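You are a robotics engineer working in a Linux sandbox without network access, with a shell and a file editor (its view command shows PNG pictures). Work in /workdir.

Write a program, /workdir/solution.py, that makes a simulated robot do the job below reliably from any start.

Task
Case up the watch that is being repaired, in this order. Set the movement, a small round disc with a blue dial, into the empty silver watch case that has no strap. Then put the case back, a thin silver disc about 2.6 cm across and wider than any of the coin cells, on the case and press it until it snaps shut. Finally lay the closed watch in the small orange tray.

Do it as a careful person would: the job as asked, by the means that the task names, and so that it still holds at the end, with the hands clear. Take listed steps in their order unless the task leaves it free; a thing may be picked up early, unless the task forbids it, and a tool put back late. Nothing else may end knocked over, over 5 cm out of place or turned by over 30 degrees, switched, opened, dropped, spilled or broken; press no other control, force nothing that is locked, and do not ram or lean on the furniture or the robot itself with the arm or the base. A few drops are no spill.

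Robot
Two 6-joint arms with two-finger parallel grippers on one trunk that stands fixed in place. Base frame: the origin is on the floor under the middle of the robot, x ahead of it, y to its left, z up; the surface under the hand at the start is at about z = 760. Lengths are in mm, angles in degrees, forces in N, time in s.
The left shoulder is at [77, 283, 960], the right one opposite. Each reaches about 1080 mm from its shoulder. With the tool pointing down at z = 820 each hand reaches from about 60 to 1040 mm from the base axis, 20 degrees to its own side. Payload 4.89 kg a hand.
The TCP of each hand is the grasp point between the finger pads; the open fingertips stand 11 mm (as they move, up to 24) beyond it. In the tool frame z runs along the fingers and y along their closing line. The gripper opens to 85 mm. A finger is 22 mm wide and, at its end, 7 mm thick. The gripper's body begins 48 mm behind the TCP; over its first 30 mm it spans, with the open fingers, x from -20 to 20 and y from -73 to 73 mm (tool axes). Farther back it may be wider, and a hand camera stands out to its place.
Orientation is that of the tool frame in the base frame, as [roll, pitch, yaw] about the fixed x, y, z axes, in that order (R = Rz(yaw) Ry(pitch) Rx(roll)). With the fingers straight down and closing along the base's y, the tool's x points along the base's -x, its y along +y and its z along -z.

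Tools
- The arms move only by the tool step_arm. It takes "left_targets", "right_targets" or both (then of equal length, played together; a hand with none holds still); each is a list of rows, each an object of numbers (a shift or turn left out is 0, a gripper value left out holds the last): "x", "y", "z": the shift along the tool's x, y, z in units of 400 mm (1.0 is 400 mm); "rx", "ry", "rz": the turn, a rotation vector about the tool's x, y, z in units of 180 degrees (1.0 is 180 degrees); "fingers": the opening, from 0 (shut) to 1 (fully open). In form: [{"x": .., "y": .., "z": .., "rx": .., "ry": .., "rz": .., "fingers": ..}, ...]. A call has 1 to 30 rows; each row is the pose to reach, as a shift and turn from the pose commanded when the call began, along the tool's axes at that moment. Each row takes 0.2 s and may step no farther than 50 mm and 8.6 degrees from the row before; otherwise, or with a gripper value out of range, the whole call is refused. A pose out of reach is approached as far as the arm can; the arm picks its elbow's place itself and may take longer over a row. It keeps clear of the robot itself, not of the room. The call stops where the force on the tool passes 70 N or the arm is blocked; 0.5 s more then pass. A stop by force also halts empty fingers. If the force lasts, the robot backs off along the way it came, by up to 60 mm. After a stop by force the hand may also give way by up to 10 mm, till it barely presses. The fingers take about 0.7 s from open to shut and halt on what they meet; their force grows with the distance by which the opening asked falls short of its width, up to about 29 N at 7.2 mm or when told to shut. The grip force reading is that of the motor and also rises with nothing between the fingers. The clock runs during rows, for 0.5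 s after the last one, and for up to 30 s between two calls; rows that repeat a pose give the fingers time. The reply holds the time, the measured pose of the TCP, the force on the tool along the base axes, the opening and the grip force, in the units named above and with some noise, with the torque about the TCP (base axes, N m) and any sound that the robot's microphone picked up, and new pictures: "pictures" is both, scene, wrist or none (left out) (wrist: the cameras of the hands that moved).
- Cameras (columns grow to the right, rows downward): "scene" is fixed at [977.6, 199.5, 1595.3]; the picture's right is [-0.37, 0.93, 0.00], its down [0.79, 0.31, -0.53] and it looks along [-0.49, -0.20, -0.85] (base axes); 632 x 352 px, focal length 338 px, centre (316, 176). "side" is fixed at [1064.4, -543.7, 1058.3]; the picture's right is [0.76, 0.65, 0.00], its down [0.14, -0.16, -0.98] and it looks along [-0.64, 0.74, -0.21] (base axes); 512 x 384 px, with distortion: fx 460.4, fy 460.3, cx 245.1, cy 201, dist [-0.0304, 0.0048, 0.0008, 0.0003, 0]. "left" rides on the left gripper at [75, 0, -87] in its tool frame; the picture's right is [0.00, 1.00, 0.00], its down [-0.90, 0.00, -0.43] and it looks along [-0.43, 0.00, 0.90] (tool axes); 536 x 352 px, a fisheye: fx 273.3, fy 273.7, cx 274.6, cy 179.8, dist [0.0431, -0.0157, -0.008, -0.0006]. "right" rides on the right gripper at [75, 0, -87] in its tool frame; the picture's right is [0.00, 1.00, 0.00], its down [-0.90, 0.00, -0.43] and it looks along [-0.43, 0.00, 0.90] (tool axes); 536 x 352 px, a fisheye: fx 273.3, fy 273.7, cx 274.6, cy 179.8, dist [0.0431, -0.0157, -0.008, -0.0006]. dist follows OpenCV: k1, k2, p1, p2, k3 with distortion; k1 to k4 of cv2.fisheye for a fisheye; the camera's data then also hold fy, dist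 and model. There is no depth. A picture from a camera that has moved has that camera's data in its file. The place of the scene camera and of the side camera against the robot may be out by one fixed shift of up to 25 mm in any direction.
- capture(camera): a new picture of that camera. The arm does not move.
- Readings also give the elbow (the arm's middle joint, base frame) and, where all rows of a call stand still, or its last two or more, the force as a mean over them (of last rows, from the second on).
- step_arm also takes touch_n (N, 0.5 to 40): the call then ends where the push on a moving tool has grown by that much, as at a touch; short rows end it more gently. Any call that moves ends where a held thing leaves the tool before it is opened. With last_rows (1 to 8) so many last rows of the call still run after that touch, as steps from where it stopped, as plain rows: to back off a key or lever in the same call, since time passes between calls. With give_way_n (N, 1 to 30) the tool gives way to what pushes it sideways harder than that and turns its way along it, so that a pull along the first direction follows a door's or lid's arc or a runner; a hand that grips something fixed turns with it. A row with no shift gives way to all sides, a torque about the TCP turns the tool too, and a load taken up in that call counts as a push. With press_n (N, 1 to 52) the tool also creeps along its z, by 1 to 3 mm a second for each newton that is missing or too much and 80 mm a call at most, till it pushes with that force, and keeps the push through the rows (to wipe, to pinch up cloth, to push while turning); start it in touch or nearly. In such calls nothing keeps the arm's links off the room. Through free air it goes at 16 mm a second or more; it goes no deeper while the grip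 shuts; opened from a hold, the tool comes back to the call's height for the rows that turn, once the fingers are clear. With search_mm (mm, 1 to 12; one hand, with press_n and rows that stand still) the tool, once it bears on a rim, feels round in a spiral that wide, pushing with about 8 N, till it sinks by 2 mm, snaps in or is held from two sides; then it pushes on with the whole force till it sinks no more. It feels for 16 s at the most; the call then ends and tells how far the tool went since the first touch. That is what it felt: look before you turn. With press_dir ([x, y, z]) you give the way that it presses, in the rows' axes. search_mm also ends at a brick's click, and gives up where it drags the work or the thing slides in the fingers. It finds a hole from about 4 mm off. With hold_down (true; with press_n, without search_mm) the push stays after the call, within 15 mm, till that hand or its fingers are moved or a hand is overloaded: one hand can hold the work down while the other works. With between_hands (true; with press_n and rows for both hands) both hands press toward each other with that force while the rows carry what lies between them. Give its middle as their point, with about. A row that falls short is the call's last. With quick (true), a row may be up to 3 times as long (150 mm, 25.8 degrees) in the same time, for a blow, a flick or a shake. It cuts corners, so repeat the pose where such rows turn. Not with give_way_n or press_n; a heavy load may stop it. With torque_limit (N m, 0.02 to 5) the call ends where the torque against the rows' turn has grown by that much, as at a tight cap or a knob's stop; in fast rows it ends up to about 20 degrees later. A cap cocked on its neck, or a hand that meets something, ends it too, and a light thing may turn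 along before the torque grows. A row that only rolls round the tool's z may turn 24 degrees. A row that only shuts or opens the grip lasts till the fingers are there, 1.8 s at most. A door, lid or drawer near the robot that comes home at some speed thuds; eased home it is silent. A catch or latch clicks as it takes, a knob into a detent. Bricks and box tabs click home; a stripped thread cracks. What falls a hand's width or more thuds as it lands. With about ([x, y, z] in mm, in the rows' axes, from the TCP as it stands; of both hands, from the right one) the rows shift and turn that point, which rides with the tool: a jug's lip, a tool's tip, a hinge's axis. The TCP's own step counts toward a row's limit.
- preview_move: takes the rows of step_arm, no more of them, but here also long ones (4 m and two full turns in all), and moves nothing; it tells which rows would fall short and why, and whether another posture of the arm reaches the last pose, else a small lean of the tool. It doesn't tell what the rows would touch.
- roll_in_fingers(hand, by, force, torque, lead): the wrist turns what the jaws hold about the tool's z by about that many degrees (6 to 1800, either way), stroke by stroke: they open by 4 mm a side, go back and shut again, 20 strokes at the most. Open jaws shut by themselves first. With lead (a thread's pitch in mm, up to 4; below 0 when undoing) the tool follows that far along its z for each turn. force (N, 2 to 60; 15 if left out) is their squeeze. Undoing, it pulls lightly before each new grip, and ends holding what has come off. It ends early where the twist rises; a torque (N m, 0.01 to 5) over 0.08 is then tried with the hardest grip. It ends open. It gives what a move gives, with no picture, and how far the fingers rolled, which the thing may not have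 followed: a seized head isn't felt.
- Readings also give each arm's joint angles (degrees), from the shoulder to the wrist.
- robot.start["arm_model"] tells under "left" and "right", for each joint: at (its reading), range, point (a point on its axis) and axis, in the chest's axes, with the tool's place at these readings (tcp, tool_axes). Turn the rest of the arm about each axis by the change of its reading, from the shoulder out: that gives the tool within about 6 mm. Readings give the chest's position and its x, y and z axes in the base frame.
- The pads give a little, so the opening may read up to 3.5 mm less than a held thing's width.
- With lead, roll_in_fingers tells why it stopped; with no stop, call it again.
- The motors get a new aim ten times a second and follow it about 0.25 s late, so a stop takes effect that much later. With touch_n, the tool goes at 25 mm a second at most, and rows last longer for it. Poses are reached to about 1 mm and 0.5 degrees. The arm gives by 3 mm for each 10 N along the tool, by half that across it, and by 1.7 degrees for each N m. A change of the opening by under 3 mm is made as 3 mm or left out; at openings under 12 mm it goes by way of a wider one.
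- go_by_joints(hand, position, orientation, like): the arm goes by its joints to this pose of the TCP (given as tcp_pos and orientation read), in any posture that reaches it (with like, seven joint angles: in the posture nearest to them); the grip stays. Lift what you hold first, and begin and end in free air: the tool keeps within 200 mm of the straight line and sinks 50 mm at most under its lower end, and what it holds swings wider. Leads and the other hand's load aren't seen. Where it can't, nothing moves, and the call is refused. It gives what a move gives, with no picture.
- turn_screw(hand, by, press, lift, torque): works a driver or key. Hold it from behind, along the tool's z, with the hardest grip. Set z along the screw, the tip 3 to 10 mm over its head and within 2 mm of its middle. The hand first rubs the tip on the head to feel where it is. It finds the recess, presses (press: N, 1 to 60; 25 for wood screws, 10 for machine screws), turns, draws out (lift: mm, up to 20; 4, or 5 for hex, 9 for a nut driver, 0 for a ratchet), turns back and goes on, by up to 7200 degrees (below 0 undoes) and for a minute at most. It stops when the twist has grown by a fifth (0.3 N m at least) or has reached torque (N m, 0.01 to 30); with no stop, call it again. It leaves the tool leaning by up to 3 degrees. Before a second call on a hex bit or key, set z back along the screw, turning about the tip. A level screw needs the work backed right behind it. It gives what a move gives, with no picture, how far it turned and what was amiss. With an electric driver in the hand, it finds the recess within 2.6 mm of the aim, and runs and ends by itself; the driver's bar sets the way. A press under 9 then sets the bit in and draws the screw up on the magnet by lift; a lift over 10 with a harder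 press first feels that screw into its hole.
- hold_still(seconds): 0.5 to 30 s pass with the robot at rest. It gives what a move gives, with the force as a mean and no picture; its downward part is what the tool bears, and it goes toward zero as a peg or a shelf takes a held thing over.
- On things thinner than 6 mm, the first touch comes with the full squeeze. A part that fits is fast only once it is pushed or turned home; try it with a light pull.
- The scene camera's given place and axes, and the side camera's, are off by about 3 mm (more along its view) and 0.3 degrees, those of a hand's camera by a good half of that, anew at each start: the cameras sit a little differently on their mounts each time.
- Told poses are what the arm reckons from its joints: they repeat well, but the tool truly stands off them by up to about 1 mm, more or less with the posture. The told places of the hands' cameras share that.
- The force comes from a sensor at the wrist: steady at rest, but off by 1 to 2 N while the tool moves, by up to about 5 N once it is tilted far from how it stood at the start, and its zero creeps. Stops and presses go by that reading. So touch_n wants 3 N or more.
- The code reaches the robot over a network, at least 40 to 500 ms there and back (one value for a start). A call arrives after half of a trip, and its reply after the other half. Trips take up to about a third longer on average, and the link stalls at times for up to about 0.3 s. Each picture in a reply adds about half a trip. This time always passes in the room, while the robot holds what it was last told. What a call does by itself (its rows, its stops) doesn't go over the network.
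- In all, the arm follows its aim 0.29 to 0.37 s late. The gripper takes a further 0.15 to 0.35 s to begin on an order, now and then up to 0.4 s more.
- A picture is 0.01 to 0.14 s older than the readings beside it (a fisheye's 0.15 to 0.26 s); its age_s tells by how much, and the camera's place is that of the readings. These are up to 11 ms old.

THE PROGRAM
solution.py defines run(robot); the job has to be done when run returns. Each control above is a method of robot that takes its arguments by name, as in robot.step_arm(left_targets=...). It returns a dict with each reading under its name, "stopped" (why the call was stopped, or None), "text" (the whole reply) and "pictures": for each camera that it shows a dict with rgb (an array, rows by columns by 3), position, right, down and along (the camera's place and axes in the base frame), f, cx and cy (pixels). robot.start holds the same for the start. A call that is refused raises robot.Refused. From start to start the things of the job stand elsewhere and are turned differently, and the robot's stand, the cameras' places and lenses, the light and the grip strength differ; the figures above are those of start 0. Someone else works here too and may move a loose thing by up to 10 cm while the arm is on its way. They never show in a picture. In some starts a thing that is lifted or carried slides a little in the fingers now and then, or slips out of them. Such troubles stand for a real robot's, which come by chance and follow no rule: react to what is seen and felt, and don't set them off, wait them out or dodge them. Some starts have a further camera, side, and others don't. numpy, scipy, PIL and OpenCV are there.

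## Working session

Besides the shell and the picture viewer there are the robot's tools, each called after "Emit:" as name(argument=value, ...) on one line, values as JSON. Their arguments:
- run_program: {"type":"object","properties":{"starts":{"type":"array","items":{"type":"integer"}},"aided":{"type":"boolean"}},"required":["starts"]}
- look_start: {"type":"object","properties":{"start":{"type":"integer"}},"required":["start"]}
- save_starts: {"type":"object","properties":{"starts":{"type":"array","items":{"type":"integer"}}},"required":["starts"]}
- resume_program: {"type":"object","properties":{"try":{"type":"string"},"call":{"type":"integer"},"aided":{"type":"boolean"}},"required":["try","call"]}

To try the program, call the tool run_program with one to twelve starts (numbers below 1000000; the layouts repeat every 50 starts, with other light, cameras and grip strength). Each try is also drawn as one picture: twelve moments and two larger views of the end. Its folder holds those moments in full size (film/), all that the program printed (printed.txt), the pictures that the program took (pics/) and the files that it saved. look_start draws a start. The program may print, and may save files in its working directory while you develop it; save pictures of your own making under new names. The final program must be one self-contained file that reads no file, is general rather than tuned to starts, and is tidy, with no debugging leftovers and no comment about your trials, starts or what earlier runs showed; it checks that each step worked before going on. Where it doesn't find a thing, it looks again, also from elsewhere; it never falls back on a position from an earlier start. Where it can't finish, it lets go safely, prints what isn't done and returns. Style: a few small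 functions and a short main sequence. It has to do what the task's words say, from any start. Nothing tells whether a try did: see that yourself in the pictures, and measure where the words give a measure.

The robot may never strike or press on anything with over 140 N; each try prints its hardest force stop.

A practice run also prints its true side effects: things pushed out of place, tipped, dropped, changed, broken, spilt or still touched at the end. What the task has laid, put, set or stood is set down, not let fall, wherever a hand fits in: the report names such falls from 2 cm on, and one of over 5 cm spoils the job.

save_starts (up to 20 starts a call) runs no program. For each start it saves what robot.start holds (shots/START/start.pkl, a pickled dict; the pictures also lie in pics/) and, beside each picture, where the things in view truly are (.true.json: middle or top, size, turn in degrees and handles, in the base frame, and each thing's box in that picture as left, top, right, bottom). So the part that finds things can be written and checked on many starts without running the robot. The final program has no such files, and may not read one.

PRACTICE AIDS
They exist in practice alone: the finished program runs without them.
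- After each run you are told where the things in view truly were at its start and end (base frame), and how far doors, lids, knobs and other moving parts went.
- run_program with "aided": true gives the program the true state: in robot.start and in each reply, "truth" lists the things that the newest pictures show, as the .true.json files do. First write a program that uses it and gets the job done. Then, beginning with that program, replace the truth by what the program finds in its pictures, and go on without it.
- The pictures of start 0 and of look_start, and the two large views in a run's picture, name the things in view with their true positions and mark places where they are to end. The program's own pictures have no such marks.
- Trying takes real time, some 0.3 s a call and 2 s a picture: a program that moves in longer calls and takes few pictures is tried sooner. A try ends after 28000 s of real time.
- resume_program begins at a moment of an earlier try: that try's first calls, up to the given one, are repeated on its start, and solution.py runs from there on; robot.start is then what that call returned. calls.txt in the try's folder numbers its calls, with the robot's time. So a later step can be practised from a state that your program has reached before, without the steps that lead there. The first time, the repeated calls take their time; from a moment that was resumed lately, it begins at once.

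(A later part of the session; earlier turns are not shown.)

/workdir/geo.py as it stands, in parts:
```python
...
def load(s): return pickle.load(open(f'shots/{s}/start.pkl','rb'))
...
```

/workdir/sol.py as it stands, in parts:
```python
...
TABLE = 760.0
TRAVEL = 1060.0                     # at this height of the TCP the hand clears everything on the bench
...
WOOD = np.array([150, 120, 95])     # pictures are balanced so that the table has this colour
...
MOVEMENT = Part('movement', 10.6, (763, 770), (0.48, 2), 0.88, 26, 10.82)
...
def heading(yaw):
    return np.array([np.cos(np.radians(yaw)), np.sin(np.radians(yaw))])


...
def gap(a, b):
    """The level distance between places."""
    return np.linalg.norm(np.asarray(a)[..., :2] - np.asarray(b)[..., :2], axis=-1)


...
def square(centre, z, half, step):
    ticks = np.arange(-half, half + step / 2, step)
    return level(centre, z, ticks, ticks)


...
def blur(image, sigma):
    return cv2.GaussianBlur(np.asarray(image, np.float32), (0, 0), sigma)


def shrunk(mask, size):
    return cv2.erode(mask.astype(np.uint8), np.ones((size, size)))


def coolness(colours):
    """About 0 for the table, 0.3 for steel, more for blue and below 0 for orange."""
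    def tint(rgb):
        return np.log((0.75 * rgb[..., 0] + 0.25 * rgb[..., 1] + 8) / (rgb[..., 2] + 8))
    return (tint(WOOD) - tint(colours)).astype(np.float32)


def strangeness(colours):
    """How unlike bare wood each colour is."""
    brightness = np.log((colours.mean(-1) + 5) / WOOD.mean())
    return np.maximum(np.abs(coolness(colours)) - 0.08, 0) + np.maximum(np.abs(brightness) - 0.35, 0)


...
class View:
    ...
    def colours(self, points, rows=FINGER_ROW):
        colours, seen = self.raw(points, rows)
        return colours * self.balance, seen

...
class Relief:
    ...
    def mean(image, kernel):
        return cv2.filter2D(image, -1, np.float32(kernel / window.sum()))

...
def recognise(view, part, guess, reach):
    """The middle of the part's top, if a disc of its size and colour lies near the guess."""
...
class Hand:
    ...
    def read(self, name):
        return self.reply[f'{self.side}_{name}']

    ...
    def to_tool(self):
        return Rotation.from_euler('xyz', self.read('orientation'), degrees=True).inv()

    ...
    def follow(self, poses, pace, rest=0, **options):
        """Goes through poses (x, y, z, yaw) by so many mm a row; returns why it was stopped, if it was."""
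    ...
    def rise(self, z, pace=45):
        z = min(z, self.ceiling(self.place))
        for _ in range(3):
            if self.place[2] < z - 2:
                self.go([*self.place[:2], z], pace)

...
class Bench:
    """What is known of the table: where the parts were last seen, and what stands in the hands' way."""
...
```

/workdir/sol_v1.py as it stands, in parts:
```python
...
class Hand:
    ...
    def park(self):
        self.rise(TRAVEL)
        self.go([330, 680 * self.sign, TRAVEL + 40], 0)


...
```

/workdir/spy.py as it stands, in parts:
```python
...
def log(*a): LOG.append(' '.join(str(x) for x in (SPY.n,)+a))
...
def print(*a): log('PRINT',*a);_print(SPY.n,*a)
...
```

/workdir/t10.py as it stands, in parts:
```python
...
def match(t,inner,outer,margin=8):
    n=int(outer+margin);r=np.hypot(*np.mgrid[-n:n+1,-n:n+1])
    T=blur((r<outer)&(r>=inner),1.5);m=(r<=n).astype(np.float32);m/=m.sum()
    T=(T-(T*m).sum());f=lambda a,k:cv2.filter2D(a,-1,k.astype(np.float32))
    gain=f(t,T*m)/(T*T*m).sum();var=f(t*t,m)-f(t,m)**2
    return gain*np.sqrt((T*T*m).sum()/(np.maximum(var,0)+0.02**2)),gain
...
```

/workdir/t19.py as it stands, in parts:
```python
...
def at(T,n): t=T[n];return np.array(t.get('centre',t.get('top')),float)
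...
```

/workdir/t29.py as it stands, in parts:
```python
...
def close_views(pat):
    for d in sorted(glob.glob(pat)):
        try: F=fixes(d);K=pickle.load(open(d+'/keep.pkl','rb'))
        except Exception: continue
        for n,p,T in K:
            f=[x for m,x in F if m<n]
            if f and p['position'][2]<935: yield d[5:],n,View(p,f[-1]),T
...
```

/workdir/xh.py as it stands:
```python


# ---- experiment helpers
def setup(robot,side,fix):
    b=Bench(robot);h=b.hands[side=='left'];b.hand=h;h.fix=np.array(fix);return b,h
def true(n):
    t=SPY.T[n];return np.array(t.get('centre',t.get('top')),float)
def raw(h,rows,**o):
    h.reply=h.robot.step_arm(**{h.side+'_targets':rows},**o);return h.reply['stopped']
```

```bash
cd /workdir && cat t30.py; python t30.py | head -60; cat x7.py; cat t29.py; cat t19.py; cat kq.py
```

```text
import glob,json,numpy as np
def truth(s):
    T={}
    for f in glob.glob(f'shots/{s}/pics/*.true.json'):
        for t in json.load(open(f))['things']: T[t['name']]=t
    return T
if __name__=='__main__':
  for s in range(40):
    T=truth(s);g=lambda n:np.array(T[n].get('centre',T[n].get('top'))[:2]) if n in T else np.array([np.nan]*2)
    m,c,b,t=g('watch movement'),g('watch case'),g('case back'),g('orange parts tray')
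    print(s,m,c,b,t,'tray: L %.0f R %.0f  back-case %.0f back-tray %.0f'%(np.hypot(*(t-[60,420])),np.hypot(*(t-[60,-420])),np.hypot(*(b-c)),np.hypot(*(b-t))))
0 [867. 109.] [ 454. -134.] [nan nan] [457. -41.] tray: L 608 R 549  back-case nan back-tray nan
1 [817. 109.] [382. 306.] [nan nan] [ 380. -202.] tray: L 699 R 387  back-case nan back-tray nan
2 [817. 109.] [276. 120.] [nan nan] [ 277. -192.] tray: L 649 R 315  back-case nan back-tray nan
3 [817.  59.] [433. -77.] [365. 170.] [413.  24.] tray: L 530 R 567  back-case 256 back-tray 154
4 [817. 159.] [455. 264.] [nan nan] [320. -75.] tray: L 559 R 432  back-case nan back-tray nan
5 [817.  59.] [472. 164.] [nan nan] [ 332. -158.] tray: L 639 R 378  back-case nan back-tray nan
6 [812.  82.] [444. 218.] [nan nan] [364.  12.] tray: L 509 R 528  back-case nan back-tray nan
7 [817. 109.] [420. -80.] [nan nan] [ 423. -180.] tray: L 701 R 435  back-case nan back-tray nan
8 [815. 142.] [306. 291.] [nan nan] [435. -17.] tray: L 576 R 550  back-case nan back-tray nan
9 [817. 109.] [279.  83.] [nan nan] [393. 102.] tray: L 460 R 619  back-case nan back-tray nan
10 [817. 159.] [316. 132.] [nan nan] [ 423. -282.] tray: L 790 R 388  back-case nan back-tray nan
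11 [867. 109.] [325.  81.] [nan nan] [ 412. -345.] tray: L 842 R 360  back-case nan back-tray nan
12 [817.  59.] [259.  79.] [nan nan] [293. -89.] tray: L 560 R 405  back-case nan back-tray nan
13 [815. -28.] [ 298. -105.] [nan nan] [ 413. -178.] tray: L 694 R 428  back-case nan back-tray nan
14 [867. 109.] [364. 146.] [415. 220.] [409. -75.] tray: L 606 R 491  back-case 90 back-tray 295
15 [863.  48.] [452.  81.] [415. 170.] [ 439. -326.] tray: L 837 R 390  back-case 96 back-tray 497
16 [862.  35.] [330.  -2.] [nan nan] [ 511. -266.] tray: L 821 R 477  back-case nan back-tray nan
17 [867.  28.] [ 418. -108.] [nan nan] [ 445. -390.] tray: L 897 R 386  back-case nan back-tray nan
18 [809.   5.] [468. 172.] [nan nan] [ 443. -286.] tray: L 803 R 406  back-case nan back-tray nan
19 [817.  59.] [271. 133.] [nan nan] [355.  23.] tray: L 495 R 532  back-case nan back-tray nan
20 [645. 268.] [279.  62.] [365. 220.] [ 389. -378.] tray: L 863 R 332  back-case 180 back-tray 598
21 [819.  52.] [ 312. -142.] [nan nan] [ 402. -120.] tray: L 639 R 455  back-case nan back-tray nan
22 [817.   9.] [385. 227.] [nan nan] [ 293. -142.] tray: L 608 R 363  back-case nan back-tray nan
23 [803. 109.] [428. 128.] [nan nan] [348. -33.] tray: L 537 R 482  back-case nan back-tray nan
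24 [817. 109.] [429. 144.] [nan nan] [450. -95.] tray: L 646 R 508  back-case nan back-tray nan
25 [812.  52.] [269.  59.] [nan nan] [387.  31.] tray: L 508 R 557  back-case nan back-tray nan
26 [806.   3.] [341. 214.] [nan nan] [ 424. -360.] tray: L 861 R 369  back-case nan back-tray nan
27 [805.  84.] [283.  37.] [nan nan] [396.  49.] tray: L 501 R 577  back-case nan back-tray nan
28 [867.  59.] [498. 233.] [nan nan] [ 362. -286.] tray: L 768 R 330  back-case nan back-tray nan
29 [817.  59.] [370. -90.] [nan nan] [ 421. -164.] tray: L 687 R 443  back-case nan back-tray nan
30 [808.  77.] [437. 115.] [nan nan] [ 302. -118.] tray: L 590 R 387  back-case nan back-tray nan
31 [867. 109.] [469. 133.] [nan nan] [346.  -9.] tray: L 516 R 501  back-case nan back-tray nan
32 [801. 127.] [289. 251.] [nan nan] [ 310. -296.] tray: L 758 R 279  back-case nan back-tray nan
33 [817. 159.] [431. 119.] [nan nan] [273.  20.] tray: L 453 R 489  back-case nan back-tray nan
34 [861.  88.] [352. -50.] [415. 220.] [429.  17.] tray: L 546 R 572  back-case 277 back-tray 203
35 [867. 159.] [361.  28.] [nan nan] [ 460. -254.] tray: L 784 R 433  back-case nan back-tray nan
36 [811.  32.] [378. -54.] [nan nan] [ 419. -279.] tray: L 786 R 386  back-case nan back-tray nan
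37 [817. 109.] [270.  98.] [nan nan] [ 249. -200.] tray: L 648 R 290  back-case nan back-tray nan
38 [817.  59.] [392. -59.] [nan nan] [ 421. -334.] tray: L 836 R 371  back-case nan back-tray nan
39 [817.  59.] [296.  14.] [nan nan] [409. -70.] tray: L 602 R 494  back-case nan back-tray nan
def _run(robot):
    b,h=setup(robot,'right',[0,0,0,0,0,0]);out=[]
    h.go([850,-296,1030],40);h.go([850,-296,945],20)
    for op,yaw in ((26,-49),(26,41),(0,41),(46,41),(85,41),(26,131),(26,-4),(26,86)):
        h.grip(op);h.follow([[850,-296,945,yaw]],20,rest=3)
        out.append((op,h.yaw,h.place,robot.capture(camera='side')['pictures']['side']))
        if yaw==131: h.follow([[850,-296,945,40]],20)
    pickle.dump(out,open('out.pkl','wb'))
from t19 import *
import re
def fixes(d):
    out=[]
    for l in open(d+'/log.txt'):
        if 'fit_camera' in l: out.append((int(l.split()[0]),np.array(re.findall(r'-?\d+\.\d*',l.split('[')[1]),float)))
    return out
def close_views(pat):
    for d in sorted(glob.glob(pat)):
        try: F=fixes(d);K=pickle.load(open(d+'/keep.pkl','rb'))
        except Exception: continue
        for n,p,T in K:
            f=[x for m,x in F if m<n]
            if f and p['position'][2]<935: yield d[5:],n,View(p,f[-1]),T
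if __name__=='__main__':
  last={}
  for d,n,v,T in close_views('runs/0[23][34]_*'):
    if 'watch case' not in T: continue
    c=at(T,'watch case');m=at(T,'watch movement') if 'watch movement' in T else c+99;b=at(T,'case back') if 'case back' in T else c+99
    if gap(v.eye,c)>60 or gap(b,c)<20: continue
    o,r,s=fit_circle(v,c,765.5,13.5,4)
    if gap(m,c)>3: last[d]=o;continue
    di,rd,sd=fit_circle(v,c,766,10.6,4);e=last.get(d,o)
    print(d,n,f'z{v.eye[2]:.0f} outline-empty {o-e} r{r:.2f} s{s:.2f} | dial-empty {di-e} r{rd:.2f} s{sd:.2f} | {gap(o,e):.2f} {gap(di,e):.2f}')
import sys,pickle,glob,cv2,numpy as np,time,json
import sol
from sol import *
np.set_printoptions(precision=2,suppress=True,linewidth=200)
def sets():
    for d in sorted(glob.glob('runs/022_*')):
        o=pickle.load(open(f'{d}/out.pkl','rb'));yield d,[o['svright'],o['svleft']],o['T']
    for d in sorted(glob.glob('runs/02[34]_*')):
        K=pickle.load(open(f'{d}/keep.pkl','rb'));yield d,[[p for n,p,T in K[:13]],[p for n,p,T in K[13:26]]],K[25][2]
class R: start={}
def bench_of(sw):
    b=Bench(R);sw=[[View(p,np.zeros(6)) for p in s] for s in sw];b.views=sum(sw,[]);b.obstacles=np.vstack([find_obstacles(sw),low_things(b.views)]);return b
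def at(T,n): t=T[n];return np.array(t.get('centre',t.get('top')),float)
if __name__=='__main__':
  ims=[]
  for d,sw,T in sets():
    b=bench_of(sw);out=d[5:]
    for part,n in((MOVEMENT,'watch movement'),(BACK,'case back'),(EMPTY_CASE,'watch case')):
        plane,col=mosaic(b.views,part.heights[0])
        top=max(l for l in np.arange(0.3,1,0.02) if any(gap(c,at(T,n))<12 for c in discs(plane,col,part,l)) or l<0.31)
        out+=f' {part.name} {top:.2f} n={len(discs(plane,col,part,part.likeness))}'
    h=b.hands[1];m,c,t=at(T,'watch movement'),at(T,'watch case'),at(T,'orange parts tray')
    im=np.uint8(np.clip(mosaic(b.views,763)[1][...,::-1],0,255)).copy()
    for p in b.obstacles[b.obstacles[:,2]==770]: cv2.circle(im,(int(p[1]+520),int(p[0]-220)),1,(0,255,0),-1)
    for A,B in((m,c),(c,t)):
        h.reply={'left_tcp_pos':[*A[:2],800],'left_orientation':[180,0,180]};h.load=MOVEMENT
        ya,yb=b.best_yaw(A),b.best_yaw(B);h.reply['left_orientation'][2]=180+ya
        t0=time.time();P=b.route(h,np.r_[B[:2],yb]);t0=time.time()-t0
        H=np.array([b.safe_height(p) for p in P])-TIP-TABLE
        out+=f' | yaw {ya} {yb} max {H.max():.0f} mean {H.mean():.0f} len {gap(P[1:],P[:-1]).sum():.0f} {t0:.1f}s'
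        for p,z in zip(P,H): cv2.circle(im,(int(p[1]+520),int(p[0]-220)),int(z/4),(0,0,255) if z>40 else (0,255,255),2)
    print(out,flush=True);ims.append(cv2.resize(im,None,fx=.6,fy=.6,interpolation=cv2.INTER_AREA))
  cv2.imwrite('v/a.png',np.vstack([np.hstack(ims[i:i+3]) for i in (10,13,16)]))
import sys,pickle,cv2,numpy as np
# kq.py x0,x1,y0,y1,scale,percol rundir:call ...
x0,x1,y0,y1,k,m=map(float,sys.argv[1].split(','));m=int(m);ims=[];C={}
for t in sys.argv[2:]:
    d,n=t.split(':');d=d.replace('_','_start')
    if d not in C: C[d]={n:p for n,p,T in pickle.load(open(f'runs/{d}/keep.pkl','rb'))}
    im=cv2.resize(C[d][int(n)]['rgb'][int(y0):int(y1),int(x0):int(x1),::-1],None,fx=k,fy=k,interpolation=cv2.INTER_CUBIC);cv2.putText(im,t,(5,20),0,0.6,(0,255,255),2);ims.append(im)
while len(ims)%m: ims.append(ims[0]*0)
cv2.imwrite('v/a.png',np.vstack([np.hstack(ims[i:i+m]) for i in range(0,len(ims),m)]))
```

View /workdir/start0/pics/000_scene.png

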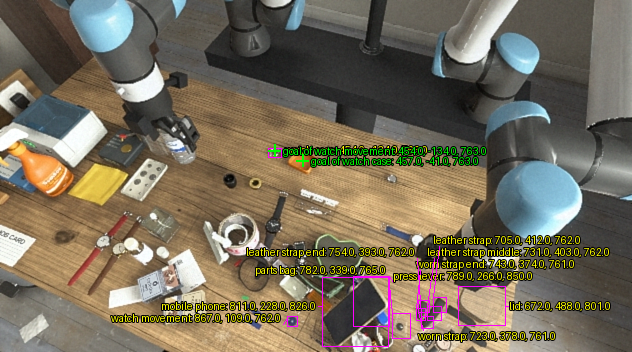

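```bash
cd /workdir && cat > x8.py <<'EOF'
def _run(robot):
    b=Bench(robot);R,L=b.hands
    for h in b.hands: h.rise(TRAVEL+40)
    def prev(h,p,yaw):
        d=np.r_[p,yaw]-np.r_[h.place,h.yaw]
        row=dict(zip(('x','y','z','rz'),np.r_[h.to_tool.apply(d[:3])/400,-d[3]/180]))
        r=robot.preview_move(**{h.side+'_targets':[row]})
        return r['text'] if isinstance(r,dict) else str(r)
    first=True
    for work,idle,spots in((L,R,[(445,-390),(389,-378),(362,-286),(310,-296),(277,-192),(249,-200),(260,-260),(260,-330)]),(R,L,[(365,220),(365,270),(310,220),(310,270),(310,320),(289,251),(306,291),(260,300)])):
        for park in((330,680),(500,600),(650,480),(750,420),(200,850)):
            idle.follow([[park[0],park[1]*idle.sign,1100,0]],45)
            work.follow([[450,0,1100,0]],45)
            log('PARK',idle.side,idle.place,idle.read('joint angles'),idle.read('elbow'))
            for s in spots:
                o=[]
                for yaw in(0,-70,70):
                    t=prev(work,[*s,790],yaw)
                    if first: log(t);first=False
                    o.append(t.replace('\n',' ')[:150])
                log(s,' || '.join(o))
        work.follow([[450,500*work.sign,1100,0]],45)
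EOF
cat sol.py spy.py xh.py x8.py > solution.py; sed -i "s/^            else:\$/            elif k!='preview_move':/" solution.py spy.py; grep -n "preview_move" solution.py
```

```text
549:            elif k!='preview_move':
868:            elif k!='preview_move':
927:        r=robot.preview_move(**{h.side+'_targets':[row]})
```

Emit:
run_program(starts=[3], aided=true)

```text
start 3: the program ran to its end; ended at 171 s after 264 calls; force stops 0; side effects: none; picture: runs/038_start3/film.png
truly, at the start (base frame, mm): watch movement middle [817.0, 59.0, 762.0], turned 90.0 degrees; watch case well top [433.0, -77.0, 763.0], turned -32.0 degrees; watch case middle [433.0, -77.0, 763.0], turned 46.0 degrees; orange parts tray top [413.0, 24.0, 763.0], turned -56.0 degrees; lid middle [515.0, -425.0, 970.0], turned 90.0 degrees; stopped watch middle [520.0, 280.0, 765.0], turned 176.0 degrees; blue watch short strap middle [518.0, 227.0, 762.0], turned to -0.0 degrees (shut -100.0, open 35.0); eyeglass loupe middle [550.0, -250.0, 776.0], turned 90.0 degrees; blue watch long strap middle [526.0, 344.0, 762.0], turned to -0.1 degrees (shut -100.0, open 35.0); water bottle middle [515.0, -425.0, 866.0], turned 90.0 degrees; movement holder middle [525.0, -185.0, 765.0], turned 90.0 degrees; press lever middle [739.0, 216.0, 850.0], turned to 0.0 degrees (shut -59.0, open 7.0); case back middle [365.0, 170.0, 771.0], turned 90.0 degrees; tape roll middle [683.0, -148.0, 784.0], turned 90.0 degrees; cell box lid middle [656.0, 166.0, 781.0], turned to -0.0 degrees (shut 0.0, open 150.0); black cap middle [365.0, 170.0, 765.0], turned 90.0 degrees
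truly, at the end (base frame, mm): watch movement middle [817.0, 59.0, 762.0], turned 90.0 degrees; watch case well top [433.0, -77.0, 763.0], turned -32.0 degrees; watch case middle [433.0, -77.0, 763.0], turned 46.0 degrees; orange parts tray top [413.0, 24.0, 763.0], turned -56.0 degrees; lid middle [515.0, -425.0, 970.0], turned 90.0 degrees; water bottle middle [515.0, -425.0, 866.0], turned 90.0 degrees; plastic beaker middle [515.0, -510.0, 815.0], turned 90.0 degrees; tester arm middle [547.0, -585.0, 819.0], turned to -0.0 degrees (shut 0.0, open 36.0); cell tester middle [565.0, -605.0, 783.0], turned 90.0 degrees; button cell middle [587.0, -500.0, 767.0], turned 90.0 degrees; button cell middle [587.0, -469.0, 767.0], turned 130.0 degrees; coin cell middle [616.0, -500.0, 766.0], turned 170.0 degrees; coin cell middle [616.0, -469.0, 766.0], turned -150.0 degrees; cell tray middle [630.0, -485.0, 765.0], turned 90.0 degrees; coin cell middle [645.0, -500.0, 765.0], turned -110.0 degrees; cleaner cover middle [593.0, -790.0, 861.0], turned to -0.0 degrees (shut 0.0, open 100.0)
truly, parts that move: blue watch short strap turns from -100 (shut) to 35 (open) degrees: -0 at the start, -0 to -0 on the way, -0 at the end; blue watch long strap turns from -100 (shut) to 35 (open) degrees: -0.1 at the start, -0.1 to -0.1 on the way, -0.1 at the end; press lever turns from -59 (shut) to 7 (open) degrees: 0 at the start, 0 to 0 on the way, 0 at the end; cell box lid turns from 0 (shut) to 150 (open) degrees: -0 at the start, -0 to -0 on the way, -0 at the end; press ram slides from -14 (shut) to 2 (open) mm: 0 at the start, 0 to 0 on the way, 0 at the end; black watch short strap turns from -100 (shut) to 35 (open) degrees: 0.6 at the start, 0.6 to 0.6 on the way,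 0.6 at the end; tester arm turns from 0 (shut) to 36 (open) degrees: -0 at the start, -0 to -0 on the way, -0 at the end; bar box lid turns from 0 (shut) to 170 (open) degrees: -0 at the start, -0 to -0 on the way, -0 at the end
```

```bash
cd /workdir && head -12 runs/038_start3/log.txt | cut -c1-600
```

```text
4 PARK right [ 328.9 -679.8 1100.4] [-65.1, -19.6, 0.0, 112.2, 92.5, 89.8, -65.1] [6.0, -287.9, 1360.0]
5 every row is in reach
7 (445, -390) every row is in reach || every row is in reach || every row is in reach
10 (389, -378) every row is in reach || every row is in reach || every row is in reach
13 (362, -286) every row is in reach || every row is in reach || every row is in reach
16 (310, -296) every row is in reach || every row is in reach || every row is in reach
19 (277, -192) every row is in reach || every row is in reach || every row is in reach
22 (249, -200) every row is in reach || every row is in reach || every row is in reach
25 (260, -260) left hand would fall short: row 1 (row 1: the arm would meet the other arm; short by 9.0 mm and 0.0 degrees; no clear posture reaches the last pose fr || left hand would fall short: row 1 (row 1: the arm would meet the other arm; short by 9.0 mm and 1.0 degrees; no clear posture reaches the last pose fr || left hand would fall short: row 1 (row 1: the arm would meet the other arm; short by 73.0 mm and 12.0 degrees; no clear posture reaches the last pose 
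28 (260, -330) left hand would fall short: row 1 (row 1: the arm would meet the other arm; short by 100.0 mm and 0.0 degrees; no clear posture reaches the last pose  || left hand would fall short: row 1 (row 1: the arm would meet the other arm; short by 97.0 mm and 14.0 degrees; no clear posture reaches the last pose  || left hand would fall short: row 1 (row 1: the arm would meet the other arm; short by 152.0 mm and 22.0 degrees; no clear posture reaches the last pose
30 PARK right [ 501.  -599.7 1099.4] [-38.5, -4.3, 0.0, 100.5, 96.1, 90.1, -38.4] [38.8, -393.9, 1383.9]
33 (445, -390) every row is in reach || every row is in reach || every row is in reach
```

```bash
cd /workdir && python - <<'EOF'
import re
for l in open('runs/038_start3/log.txt'):
    if 'PARK' in l: print(l.strip()[:70]);continue
    m=re.match(r'\d+ (\(.*?\)) (.*)',l)
    if m:
        print('  ',m[1],[('ok' if 'every row' in t else re.sub(r'.*row 1: (.*?); short by ([\d.]+).*',r'\1 \2',t).replace('the arm would meet the ','')) for t in m[2].split('||')])
EOF
```

```text
4 PARK right [ 328.9 -679.8 1100.4] [-65.1, -19.6, 0.0, 112.2, 92.5, 8
   (445, -390) ['ok', 'ok', 'ok']
   (389, -378) ['ok', 'ok', 'ok']
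   (362, -286) ['ok', 'ok', 'ok']
   (310, -296) ['ok', 'ok', 'ok']
   (277, -192) ['ok', 'ok', 'ok']
   (249, -200) ['ok', 'ok', 'ok']
   (260, -260) ['other arm 9.0', 'other arm 9.0', 'other arm 73.0']
   (260, -330) ['other arm 100.0', 'other arm 97.0', 'other arm 152.0']
30 PARK right [ 501.  -599.7 1099.4] [-38.5, -4.3, 0.0, 100.5, 96.1, 9
   (445, -390) ['ok', 'ok', 'ok']
   (389, -378) ['ok', 'ok', 'ok']
   (362, -286) ['ok', 'ok', 'ok']
   (310, -296) ['ok', 'ok', 'ok']
   (277, -192) ['ok', 'ok', 'ok']
   (249, -200) ['ok', 'ok', 'ok']
   (260, -260) ['other arm 47.0', 'ok', 'other arm 61.0']
   (260, -330) ['other arm 123.0', 'other arm 77.0', 'other arm 37.0']
56 PARK right [ 650.3 -480.2 1100.4] [-18.8, 11.9, 0.0, 82.9, 94.7, 90
   (445, -390) ['ok', 'ok', 'ok']
   (389, -378) ['ok', 'ok', 'ok']
   (362, -286) ['ok', 'ok', 'ok']
   (310, -296) ['ok', 'ok', 'ok']
   (277, -192) ['ok', 'ok', 'ok']
   (249, -200) ['ok', 'ok', 'ok']
   (260, -260) ['ok', 'ok', 'ok']
   (260, -330) ['other arm 51.0', 'other arm 5.0', 'other arm 5.0']
82 PARK right [ 749.9 -420.3 1099.9] [-11.2, 25.8, 0.0, 64.3, 89.9, 90
   (445, -390) ['ok', 'ok', 'ok']
   (389, -378) ['ok', 'ok', 'ok']
   (362, -286) ['ok', 'ok', 'ok']
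   (310, -296) ['ok', 'ok', 'ok']
   (277, -192) ['ok', 'ok', 'ok']
   (249, -200) ['ok', 'ok', 'ok']
   (260, -260) ['ok', 'ok', 'ok']
   (260, -330) ['ok', 'ok', 'ok']
108 PARK right [ 198.8 -849.3 1099.5] [-89.4, -8.0, 0.0, 103.7, 95.6, 
   (445, -390) ['ok', 'ok', 'ok']
   (389, -378) ['ok', 'ok', 'ok']
   (362, -286) ['ok', 'ok', 'ok']
   (310, -296) ['ok', 'ok', 'ok']
   (277, -192) ['ok', 'ok', 'ok']
   (249, -200) ['ok', 'ok', 'ok']
   (260, -260) ['ok', 'ok', 'ok']
   (260, -330) ['other arm 32.0', 'other arm 32.0', 'other arm 92.0']
135 PARK left [ 329.3  680.3 1101.3] [-65.1, -19.5, 0.0, 112.1, 92.5, 
   (365, 220) ['ok', 'ok', 'ok']
   (365, 270) ['ok', 'ok', 'ok']
   (310, 220) ['ok', 'ok', 'ok']
   (310, 270) ['ok', 'ok', 'ok']
   (310, 320) ['other arm 48.0', 'ok', 'ok']
   (289, 251) ['ok', 'ok', 'ok']
   (306, 291) ['ok', 'ok', 'ok']
   (260, 300) ['other arm 46.0', 'other arm 122.0', 'other arm 59.0']
161 PARK left [ 500.5  599.8 1099.2] [-38.5, -4.4, 0.0, 100.6, 96.2, 9
   (365, 220) ['ok', 'ok', 'ok']
   (365, 270) ['ok', 'ok', 'ok']
   (310, 220) ['ok', 'ok', 'ok']
   (310, 270) ['ok', 'ok', 'ok']
   (310, 320) ['ok', 'ok', 'ok']
   (289, 251) ['ok', 'ok', 'ok']
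   (306, 291) ['ok', 'ok', 'ok']
   (260, 300) ['other arm 96.0', 'other arm 15.0', 'other arm 52.0']
187 PARK left [ 650.4  480.2 1100.3] [-18.8, 11.9, 0.0, 83.0, 94.8, 90
   (365, 220) ['ok', 'ok', 'ok']
   (365, 270) ['ok', 'ok', 'ok']
   (310, 220) ['ok', 'ok', 'ok']
   (310, 270) ['ok', 'ok', 'ok']
   (310, 320) ['ok', 'ok', 'ok']
   (289, 251) ['ok', 'ok', 'ok']
   (306, 291) ['ok', 'ok', 'ok']
   (260, 300) ['other arm 49.0', 'ok', 'ok']
213 PARK left [ 749.9  420.1 1100.5] [-11.2, 25.8, 0.0, 64.2, 89.9, 90
   (365, 220) ['ok', 'ok', 'ok']
   (365, 270) ['ok', 'ok', 'ok']
   (310, 220) ['ok', 'ok', 'ok']
   (310, 270) ['ok', 'ok', 'ok']
   (310, 320) ['ok', 'ok', 'ok']
   (289, 251) ['ok', 'ok', 'ok']
   (306, 291) ['ok', 'ok', 'ok']
   (260, 300) ['ok', 'ok', 'ok']
239 PARK left [ 200.7  850.2 1098.1] [-89.1, -7.8, 0.0, 103.8, 96.0, 9
   (365, 220) ['ok', 'ok', 'ok']
   (365, 270) ['ok', 'ok', 'ok']
   (310, 220) ['ok', 'ok', 'ok']
   (310, 270) ['ok', 'ok', 'ok']
   (310, 320) ['ok', 'ok', 'ok']
   (289, 251) ['ok', 'ok', 'ok']
   (306, 291) ['ok', 'ok', 'ok']
   (260, 300) ['ok', 'other arm 53.0', 'ok']
```

```bash
cd /workdir && cp sol.py sol_v3.py
python t29.py; cat t25.py t24.py
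```

```text
023_start3 147 z907 outline-empty [0.27 0.08] r13.50 s0.92 | dial-empty [-0.33  0.11] r10.79 s1.00 | 0.28 0.35
023_start3 168 z918 outline-empty [-0.61 -1.34] r13.03 s0.80 | dial-empty [-0.52  0.12] r10.89 s1.00 | 1.47 0.54
023_start3 172 z898 outline-empty [0.49 0.17] r13.45 s0.98 | dial-empty [-0.11  0.08] r10.82 s1.00 | 0.52 0.13
024_start10 167 z896 outline-empty [ 0.04 -0.04] r13.52 s0.92 | dial-empty [-0.04 -0.31] r10.82 s0.96 | 0.05 0.31
024_start10 187 z916 outline-empty [-0.23  0.04] r13.17 s0.93 | dial-empty [ 0.12 -0.19] r10.75 s0.93 | 0.23 0.23
024_start10 191 z895 outline-empty [0.21 0.07] r13.48 s0.92 | dial-empty [ 0.13 -0.11] r10.73 s0.98 | 0.22 0.17
024_start20 146 z897 outline-empty [-0.28  0.12] r13.50 s0.91 | dial-empty [-0.36  0.03] r10.59 s1.00 | 0.30 0.36
024_start20 167 z917 outline-empty [-0.21  1.3 ] r12.95 s0.80 | dial-empty [-0.36 -0.29] r10.87 s0.91 | 1.32 0.46
024_start20 171 z895 outline-empty [-0.22 -0.2 ] r13.50 s0.97 | dial-empty [-0.5  -0.14] r10.67 s0.98 | 0.30 0.51
024_start26 150 z897 outline-empty [ 0.11 -0.1 ] r13.49 s0.91 | dial-empty [-0.25 -0.41] r10.87 s1.00 | 0.15 0.48
024_start26 170 z917 outline-empty [-0.52 -1.67] r13.16 s0.59 | dial-empty [-0.05 -0.28] r10.89 s1.00 | 1.75 0.28
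024_start26 174 z895 outline-empty [0.09 0.21] r13.40 s0.98 | dial-empty [-0.24 -0.33] r10.91 s1.00 | 0.23 0.41
024_start35 147 z897 outline-empty [ 0.01 -0.1 ] r13.40 s0.82 | dial-empty [-0.09  0.26] r10.68 s0.91 | 0.10 0.27
024_start35 168 z916 outline-empty [0.14 0.06] r13.46 s0.69 | dial-empty [0.07 0.19] r10.44 s0.87 | 0.15 0.21
024_start35 172 z900 outline-empty [ 0.11 -0.08] r13.34 s0.83 | dial-empty [0.15 0.33] r10.58 s0.98 | 0.14 0.37
024_start35 227 z917 outline-empty [-15.02   3.94] r13.62 s0.76 | dial-empty [-14.52   4.17] r10.60 s0.87 | 15.53 15.11
024_start35 231 z894 outline-empty [-15.04   3.85] r13.36 s0.73 | dial-empty [-14.57   3.94] r10.63 s0.90 | 15.52 15.09
024_start35 242 z917 outline-empty [-14.81   4.82] r13.15 s0.86 | dial-empty [-14.92   3.54] r10.84 s0.89 | 15.57 15.33
024_start35 259 z916 outline-empty [-15.02   4.34] r13.14 s0.84 | dial-empty [-14.82   3.1 ] r10.87 s0.90 | 15.64 15.14
024_start35 263 z894 outline-empty [-14.69   4.26] r12.98 s0.79 | dial-empty [-14.78   3.95] r10.63 s0.92 | 15.30 15.30
024_start35 275 z916 outline-empty [-15.27   4.47] r13.18 s0.81 | dial-empty [-14.78   3.06] r10.84 s0.88 | 15.91 15.10
024_start35 279 z895 outline-empty [-14.62   4.36] r12.98 s0.76 | dial-empty [-14.76   3.86] r10.56 s0.91 | 15.26 15.26
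024_start4 146 z896 outline-empty [-0.25 -0.28] r13.50 s0.97 | dial-empty [-0.31  0.29] r10.67 s0.93 | 0.38 0.42
024_start4 166 z916 outline-empty [-0.65  0.38] r13.26 s0.67 | dial-empty [-0.22  0.14] r10.42 s0.88 | 0.75 0.27
024_start4 170 z899 outline-empty [ 0.21 -0.11] r13.65 s0.86 | dial-empty [-0.02  0.42] r10.70 s0.93 | 0.24 0.42
024_start54 145 z897 outline-empty [ 0.01 -0.  ] r13.38 s0.92 | dial-empty [-0.73  0.55] r10.55 s1.00 | 0.01 0.91
024_start54 165 z916 outline-empty [-0.28  0.05] r13.31 s0.71 | dial-empty [-0.69  0.42] r10.48 s0.96 | 0.28 0.80
024_start54 169 z898 outline-empty [ 0.17 -0.09] r13.34 s0.83 | dial-empty [-0.46  0.5 ] r10.58 s0.94 | 0.19 0.68
033_start1 177 z897 outline-empty [0.16 0.06] r13.70 s0.93 | dial-empty [-0.1   0.07] r10.62 s0.92 | 0.17 0.12
033_start1 197 z893 outline-empty [ 0.04 -0.28] r13.73 s0.71 | dial-empty [ 0.1  -0.18] r10.70 s0.89 | 0.28 0.20
033_start1 200 z893 outline-empty [0.23 0.06] r13.66 s0.96 | dial-empty [0.01 0.28] r10.72 s0.89 | 0.24 0.28
033_start26 159 z920 outline-empty [ 0.55 -0.14] r13.24 s0.87 | dial-empty [ 0.65 -0.58] r10.88 s0.90 | 0.57 0.87
033_start26 163 z898 outline-empty [ 0.46 -0.43] r13.44 s0.87 | dial-empty [ 0.56 -0.63] r10.91 s0.97 | 0.63 0.85
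033_start26 166 z900 outline-empty [ 0.42 -0.4 ] r13.50 s0.88 | dial-empty [ 0.55 -0.38] r10.87 s0.94 | 0.58 0.67
033_start26 186 z892 outline-empty [ 0.3  -0.58] r13.34 s0.81 | dial-empty [ 0.4  -0.72] r10.98 s0.86 | 0.65 0.82
033_start26 190 z887 outline-empty [ 0.48 -0.19] r13.51 s0.90 | dial-empty [ 0.49 -0.49] r10.94 s1.00 | 0.52 0.69
034_start10 159 z895 outline-empty [ 0.08 -0.54] r13.42 s0.86 | dial-empty [ 0.2  -0.03] r11.02 s0.94 | 0.55 0.20
034_start10 179 z888 outline-empty [ 0.51 -0.25] r13.17 s0.74 | dial-empty [ 0.01 -0.35] r11.06 s1.00 | 0.57 0.35
034_start10 183 z881 outline-empty [ 0.32 -0.22] r13.50 s0.71 | dial-empty [-0.03 -0.36] r11.05 s0.99 | 0.39 0.36
034_start13 200 z899 outline-empty [0.23 0.62] r13.21 s0.93 | dial-empty [ 0.51 -0.42] r10.80 s0.97 | 0.66 0.66
034_start13 221 z891 outline-empty [0.03 0.35] r13.29 s0.86 | dial-empty [ 0.45 -0.36] r10.76 s0.76 | 0.35 0.58
034_start13 225 z886 outline-empty [0.2  0.36] r13.20 s0.94 | dial-empty [ 0.51 -0.59] r10.81 s0.91 | 0.41 0.78
034_start20 225 z897 outline-empty [ 0.3  -0.17] r13.47 s0.81 | dial-empty [-0.09 -0.36] r10.75 s0.96 | 0.35 0.37
034_start20 252 z917 outline-empty [-4.77 -2.09] r13.13 s0.68 | dial-empty [-4.55 -2.51] r10.77 s0.82 | 5.20 5.20
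034_start20 272 z917 outline-empty [-4.32 -2.99] r13.65 s0.73 | dial-empty [-4.6 -3. ] r10.68 s1.00 | 5.25 5.49
034_start20 362 z918 outline-empty [-4.82 -2.64] r13.42 s0.89 | dial-empty [-4.53 -3.03] r10.66 s1.00 | 5.50 5.45
034_start20 383 z917 outline-empty [-2.54 -5.  ] r13.14 s0.62 | dial-empty [-4.3  -2.44] r10.72 s0.92 | 5.60 4.94
034_start20 472 z916 outline-empty [-4.13 -2.42] r13.63 s0.74 | dial-empty [-4.44 -3.04] r10.60 s0.98 | 4.78 5.38
034_start20 514 z916 outline-empty [-5.37 -3.49] r13.50 s0.76 | dial-empty [-5.27 -4.09] r10.67 s1.00 | 6.40 6.67
034_start20 535 z916 outline-empty [-3.44 -6.73] r13.28 s0.68 | dial-empty [-5.16 -4.08] r10.52 s0.94 | 7.56 6.58
034_start20 643 z915 outline-empty [-5.31 -3.12] r13.33 s0.89 | dial-empty [-5.09 -3.76] r10.75 s1.00 | 6.16 6.33
034_start20 664 z917 outline-empty [-3.08 -6.43] r13.37 s0.76 | dial-empty [-4.55 -3.47] r10.71 s1.00 | 7.13 5.72
034_start20 769 z916 outline-empty [-5.6 -3.2] r13.50 s0.72 | dial-empty [-5.2  -3.77] r10.72 s1.00 | 6.44 6.42
034_start20 790 z916 outline-empty [-3.33 -6.25] r13.21 s0.68 | dial-empty [-4.92 -3.8 ] r10.44 s1.00 | 7.08 6.22
034_start20 879 z916 outline-empty [-4.27 -4.34] r13.83 s0.89 | dial-empty [-5.03 -4.31] r10.53 s0.94 | 6.09 6.62
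034_start35 281 z898 outline-empty [-0.03  2.08] r12.90 s0.88 | dial-empty [ 0.1  -0.54] r10.59 s0.87 | 2.08 0.55
034_start35 314 z899 outline-empty [-0.15  1.83] r12.91 s0.89 | dial-empty [ 0.38 -0.46] r10.56 s0.91 | 1.83 0.60
034_start35 319 z917 outline-empty [-0.31  2.61] r12.96 s0.91 | dial-empty [ 0.03 -0.28] r10.49 s0.80 | 2.62 0.28
034_start35 323 z894 outline-empty [-0.12  1.65] r13.08 s0.77 | dial-empty [-0.09 -0.63] r10.56 s0.88 | 1.65 0.64
034_start35 327 z897 outline-empty [-0.23  2.09] r12.88 s0.89 | dial-empty [ 0.06 -0.56] r10.56 s1.00 | 2.11 0.57
034_start35 348 z891 outline-empty [-0.06 -0.34] r13.28 s0.91 | dial-empty [ 0.41 -0.46] r10.44 s0.74 | 0.35 0.62
034_start35 352 z882 outline-empty [-0.08 -0.15] r13.31 s0.87 | dial-empty [ 0.18 -0.4 ] r10.54 s0.78 | 0.17 0.44
from t19 import *
B=pickle.load(open('v/obst.pkl','rb'))
for d,(O,T) in B.items():
    b=Bench(R);b.obstacles=O;out=d[5:]
    h=b.hands[1];m,c,t=at(T,'watch movement'),at(T,'watch case'),at(T,'orange parts tray')
    for A,Bb in((m,c),(c,t)):
        h.reply={'left_tcp_pos':[*A[:2],800],'left_orientation':[180,0,180]};h.load=MOVEMENT
        ya,yb=b.best_yaw(A),b.best_yaw(Bb);h.reply['left_orientation'][2]=180+ya
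        P=b.route(h,np.r_[Bb[:2],yb])
        H=np.array([b.safe_height(p) for p in P])-TIP-TABLE
        out+=f' | yaw {ya} {yb} ends {H[0]:.0f} {H[-1]:.0f} max {H.max():.0f} mean {H.mean():.0f} len {gap(P[1:],P[:-1]).sum():.0f}'
    print(out,flush=True)
from t19 import *
B={}
for d,sw,T in sets():
    t0=time.time();b=bench_of(sw);B[d]=(b.obstacles,T);print(d,len(b.obstacles),round(time.time()-t0,1),flush=True)
pickle.dump(B,open('v/obst.pkl','wb'))
```

```bash
cd /workdir && cat > t31.py <<'EOF'
from t29 import *
def first_looks():
    for d,n,v,T in close_views('runs/0[23][34]_*'):
        if 'watch movement' not in T: continue
        m=at(T,'watch movement')
        if gap(v.eye,m)<70 and v.eye[2]>905 and m[0]>560 and m[2]<764: yield d,n,v,m
if __name__=='__main__':
    L=list(first_looks());pickle.dump(L,open('v/first.pkl','wb'));ims=[]
    for d,n,v,m in L:
        c,s=v.colours(square(m,760,40,0.33));im=np.uint8(np.clip(c*s[...,None],0,255))[::-1,::-1,::-1].copy();cv2.putText(im,f'{d}:{n}',(3,15),0,0.45,(0,255,255),1);ims.append(im)
    print(len(ims))
    while len(ims)%6: ims.append(ims[0]*0)
    cv2.imwrite('v/a.png',np.vstack([np.hstack(ims[i:i+6]) for i in range(0,len(ims),6)]))
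EOF
python t31.py
```

```text
14
```

View /workdir/v/a.png

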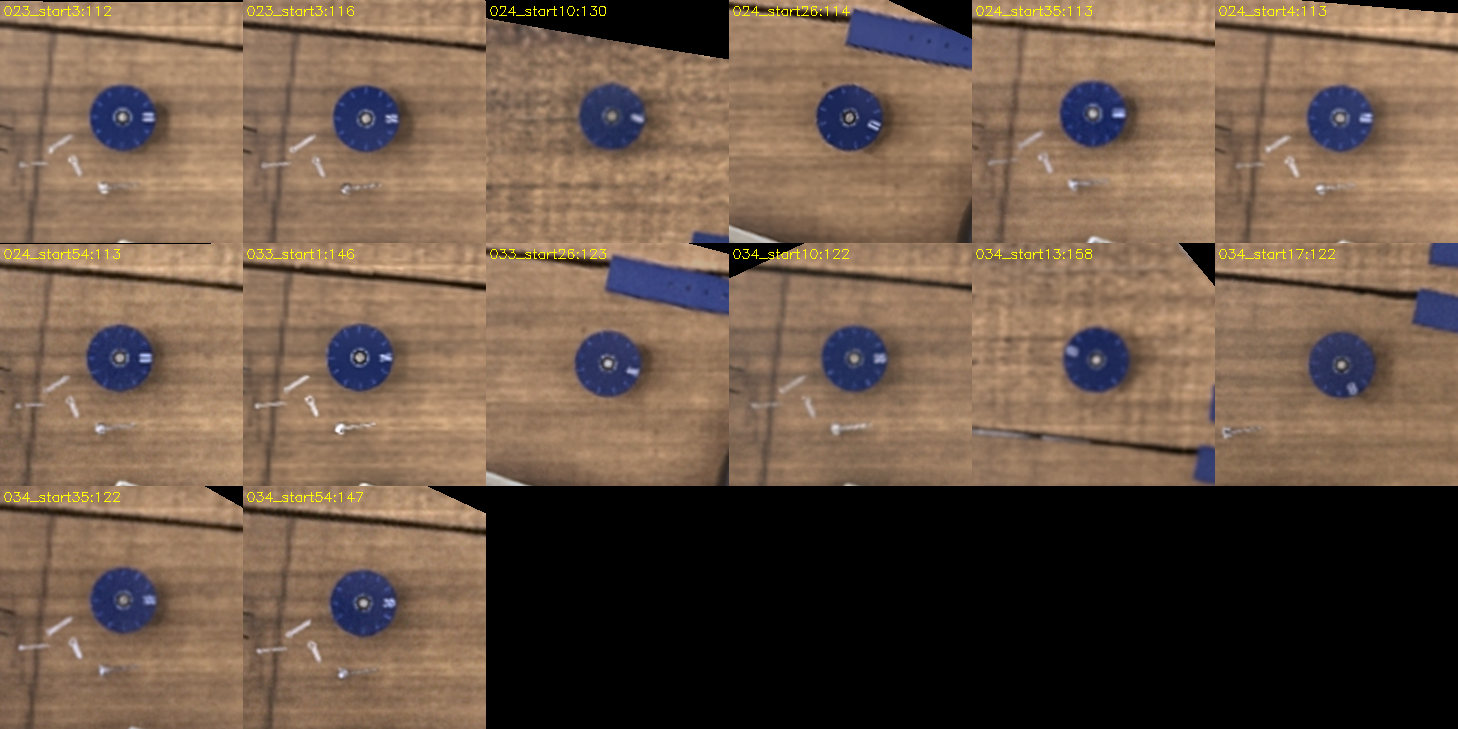

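```bash
cd /workdir && cat > t32.py <<'EOF'
from t29 import *
L=pickle.load(open('v/first.pkl','rb'));ims=[]
def litter(view, centre, part):
    plane = square(centre, TABLE, 40, 0.5)
    colours, seen = view.colours(plane)
    pale = blur(coolness(colours) * colours.mean(-1) / WOOD.mean(), 1)
    odd = np.maximum(pale > 0.1, shrunk(strangeness(colours) > 0.2, 7))
    return plane[(odd > 0) & seen & (gap(plane, centre) > part.radius + 3)],pale
def clutter(points, centre, part, yaw):
    along, across = np.abs((points[:, :2] - centre[:2]) @ heading([yaw, yaw + 90])).T
    clearance = np.hypot(np.maximum(along - 11, 0), np.maximum(across - part.opening / 2 - 7, 0))
    return np.sqrt(np.sum(np.exp(-clearance / 1.5)))
for d,n,v,m in L:
    c0=recognise(v,MOVEMENT,m,8)
    P,pale=litter(v,c0,MOVEMENT)
    c,s=v.colours(square(c0,760,40,0.5));im=np.uint8(np.clip(c*s[...,None],0,255))[...,::-1].copy()
    ij=np.rint((P[:,:2]-c0[:2]+40)*2).astype(int);im[ij[:,0],ij[:,1]]=(0,255,0)
    im=np.vstack([im[::-1,::-1],np.uint8(np.clip(pale[::-1,::-1,None]*600+60,0,255)).repeat(3,2)]);ims.append(im)
    print(d,n,np.array([clutter(P,c0,MOVEMENT,y) for y in range(-90,91,10)]).round(1))
while len(ims)%7: ims.append(ims[0]*0)
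cv2.imwrite('v/a.png',np.vstack([np.hstack(ims[i:i+7]) for i in range(0,len(ims),7)]))
EOF
python t32.py
```

```text
023_start3 112 [ 7.1  8.3  7.4  5.7  3.7  2.1  3.   6.2  9.2  9.5 10.9 11.6 11.  12.2 13.4 11.8 11.2  8.7  7.1]
023_start3 116 [ 6.   7.3  7.2  6.   3.7  2.   2.8  5.8  8.9  9.  10.3 11.  10.3 11.  12.3 10.9 10.6  8.2  6. ]
024_start10 130 [0.4 0.3 0.3 0.4 0.6 0.5 0.2 0.1 0.1 0.  0.  0.  0.  0.  0.1 0.2 0.6 0.6 0.4]
024_start26 114 [4.6 5.1 4.9 3.5 1.4 0.5 0.3 0.2 0.3 0.5 1.1 2.2 3.5 4.6 5.3 4.9 3.7 3.8 4.6]
024_start35 113 [ 7.3  8.6  8.4  7.   4.8  2.3  2.7  5.4  8.6  8.7 10.2 11.  10.3 11.3 12.9 11.8 11.6  9.3  7.3]
024_start4 113 [ 6.7  8.1  7.7  6.2  4.2  2.1  2.5  5.3  8.3  8.4  9.9 10.6  9.9 10.8 12.4 11.1 10.9  8.5  6.7]
024_start54 113 [ 7.1  8.3  7.8  6.6  4.6  2.3  2.5  5.2  8.2  8.4  9.8 10.6  9.9 11.  12.5 11.2 11.1  8.9  7.1]
033_start1 146 [ 6.5  7.8  7.4  6.2  4.4  2.1  2.3  4.9  8.1  8.3  9.7 10.5  9.7 10.6 12.2 10.9 10.8  8.5  6.5]
033_start26 123 [5.2 5.8 5.3 3.7 1.5 0.6 0.3 0.2 0.3 0.6 1.2 2.3 3.8 5.2 5.8 5.3 4.1 4.2 5.2]
034_start10 122 [ 8.6  9.8  9.5  8.2  5.6  2.7  3.   6.   9.1  9.1 10.3 11.3 10.8 12.1 13.6 12.6 12.5 10.3  8.6]
034_start13 158 [1.2 1.2 0.6 0.2 0.1 0.1 0.  0.  0.1 0.1 0.2 0.6 1.1 1.3 0.9 0.6 0.6 0.8 1.2]
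034_start17 122 [0.1 0.1 0.  0.  0.  0.  0.1 0.3 0.7 1.2 0.9 0.6 0.5 0.6 0.9 1.2 0.8 0.3 0.1]
034_start35 122 [ 5.7  6.9  5.9  4.   2.4  1.6  2.7  5.6  8.7  8.9 10.4 11.4 10.7 11.4 12.7 10.7 10.2  8.1  5.7]
034_start54 147 [ 5.8  7.2  6.4  4.9  2.9  1.6  2.4  5.2  8.3  8.3  9.8 10.5  9.7 10.7 11.9 10.4  9.9  7.7  5.8]
```

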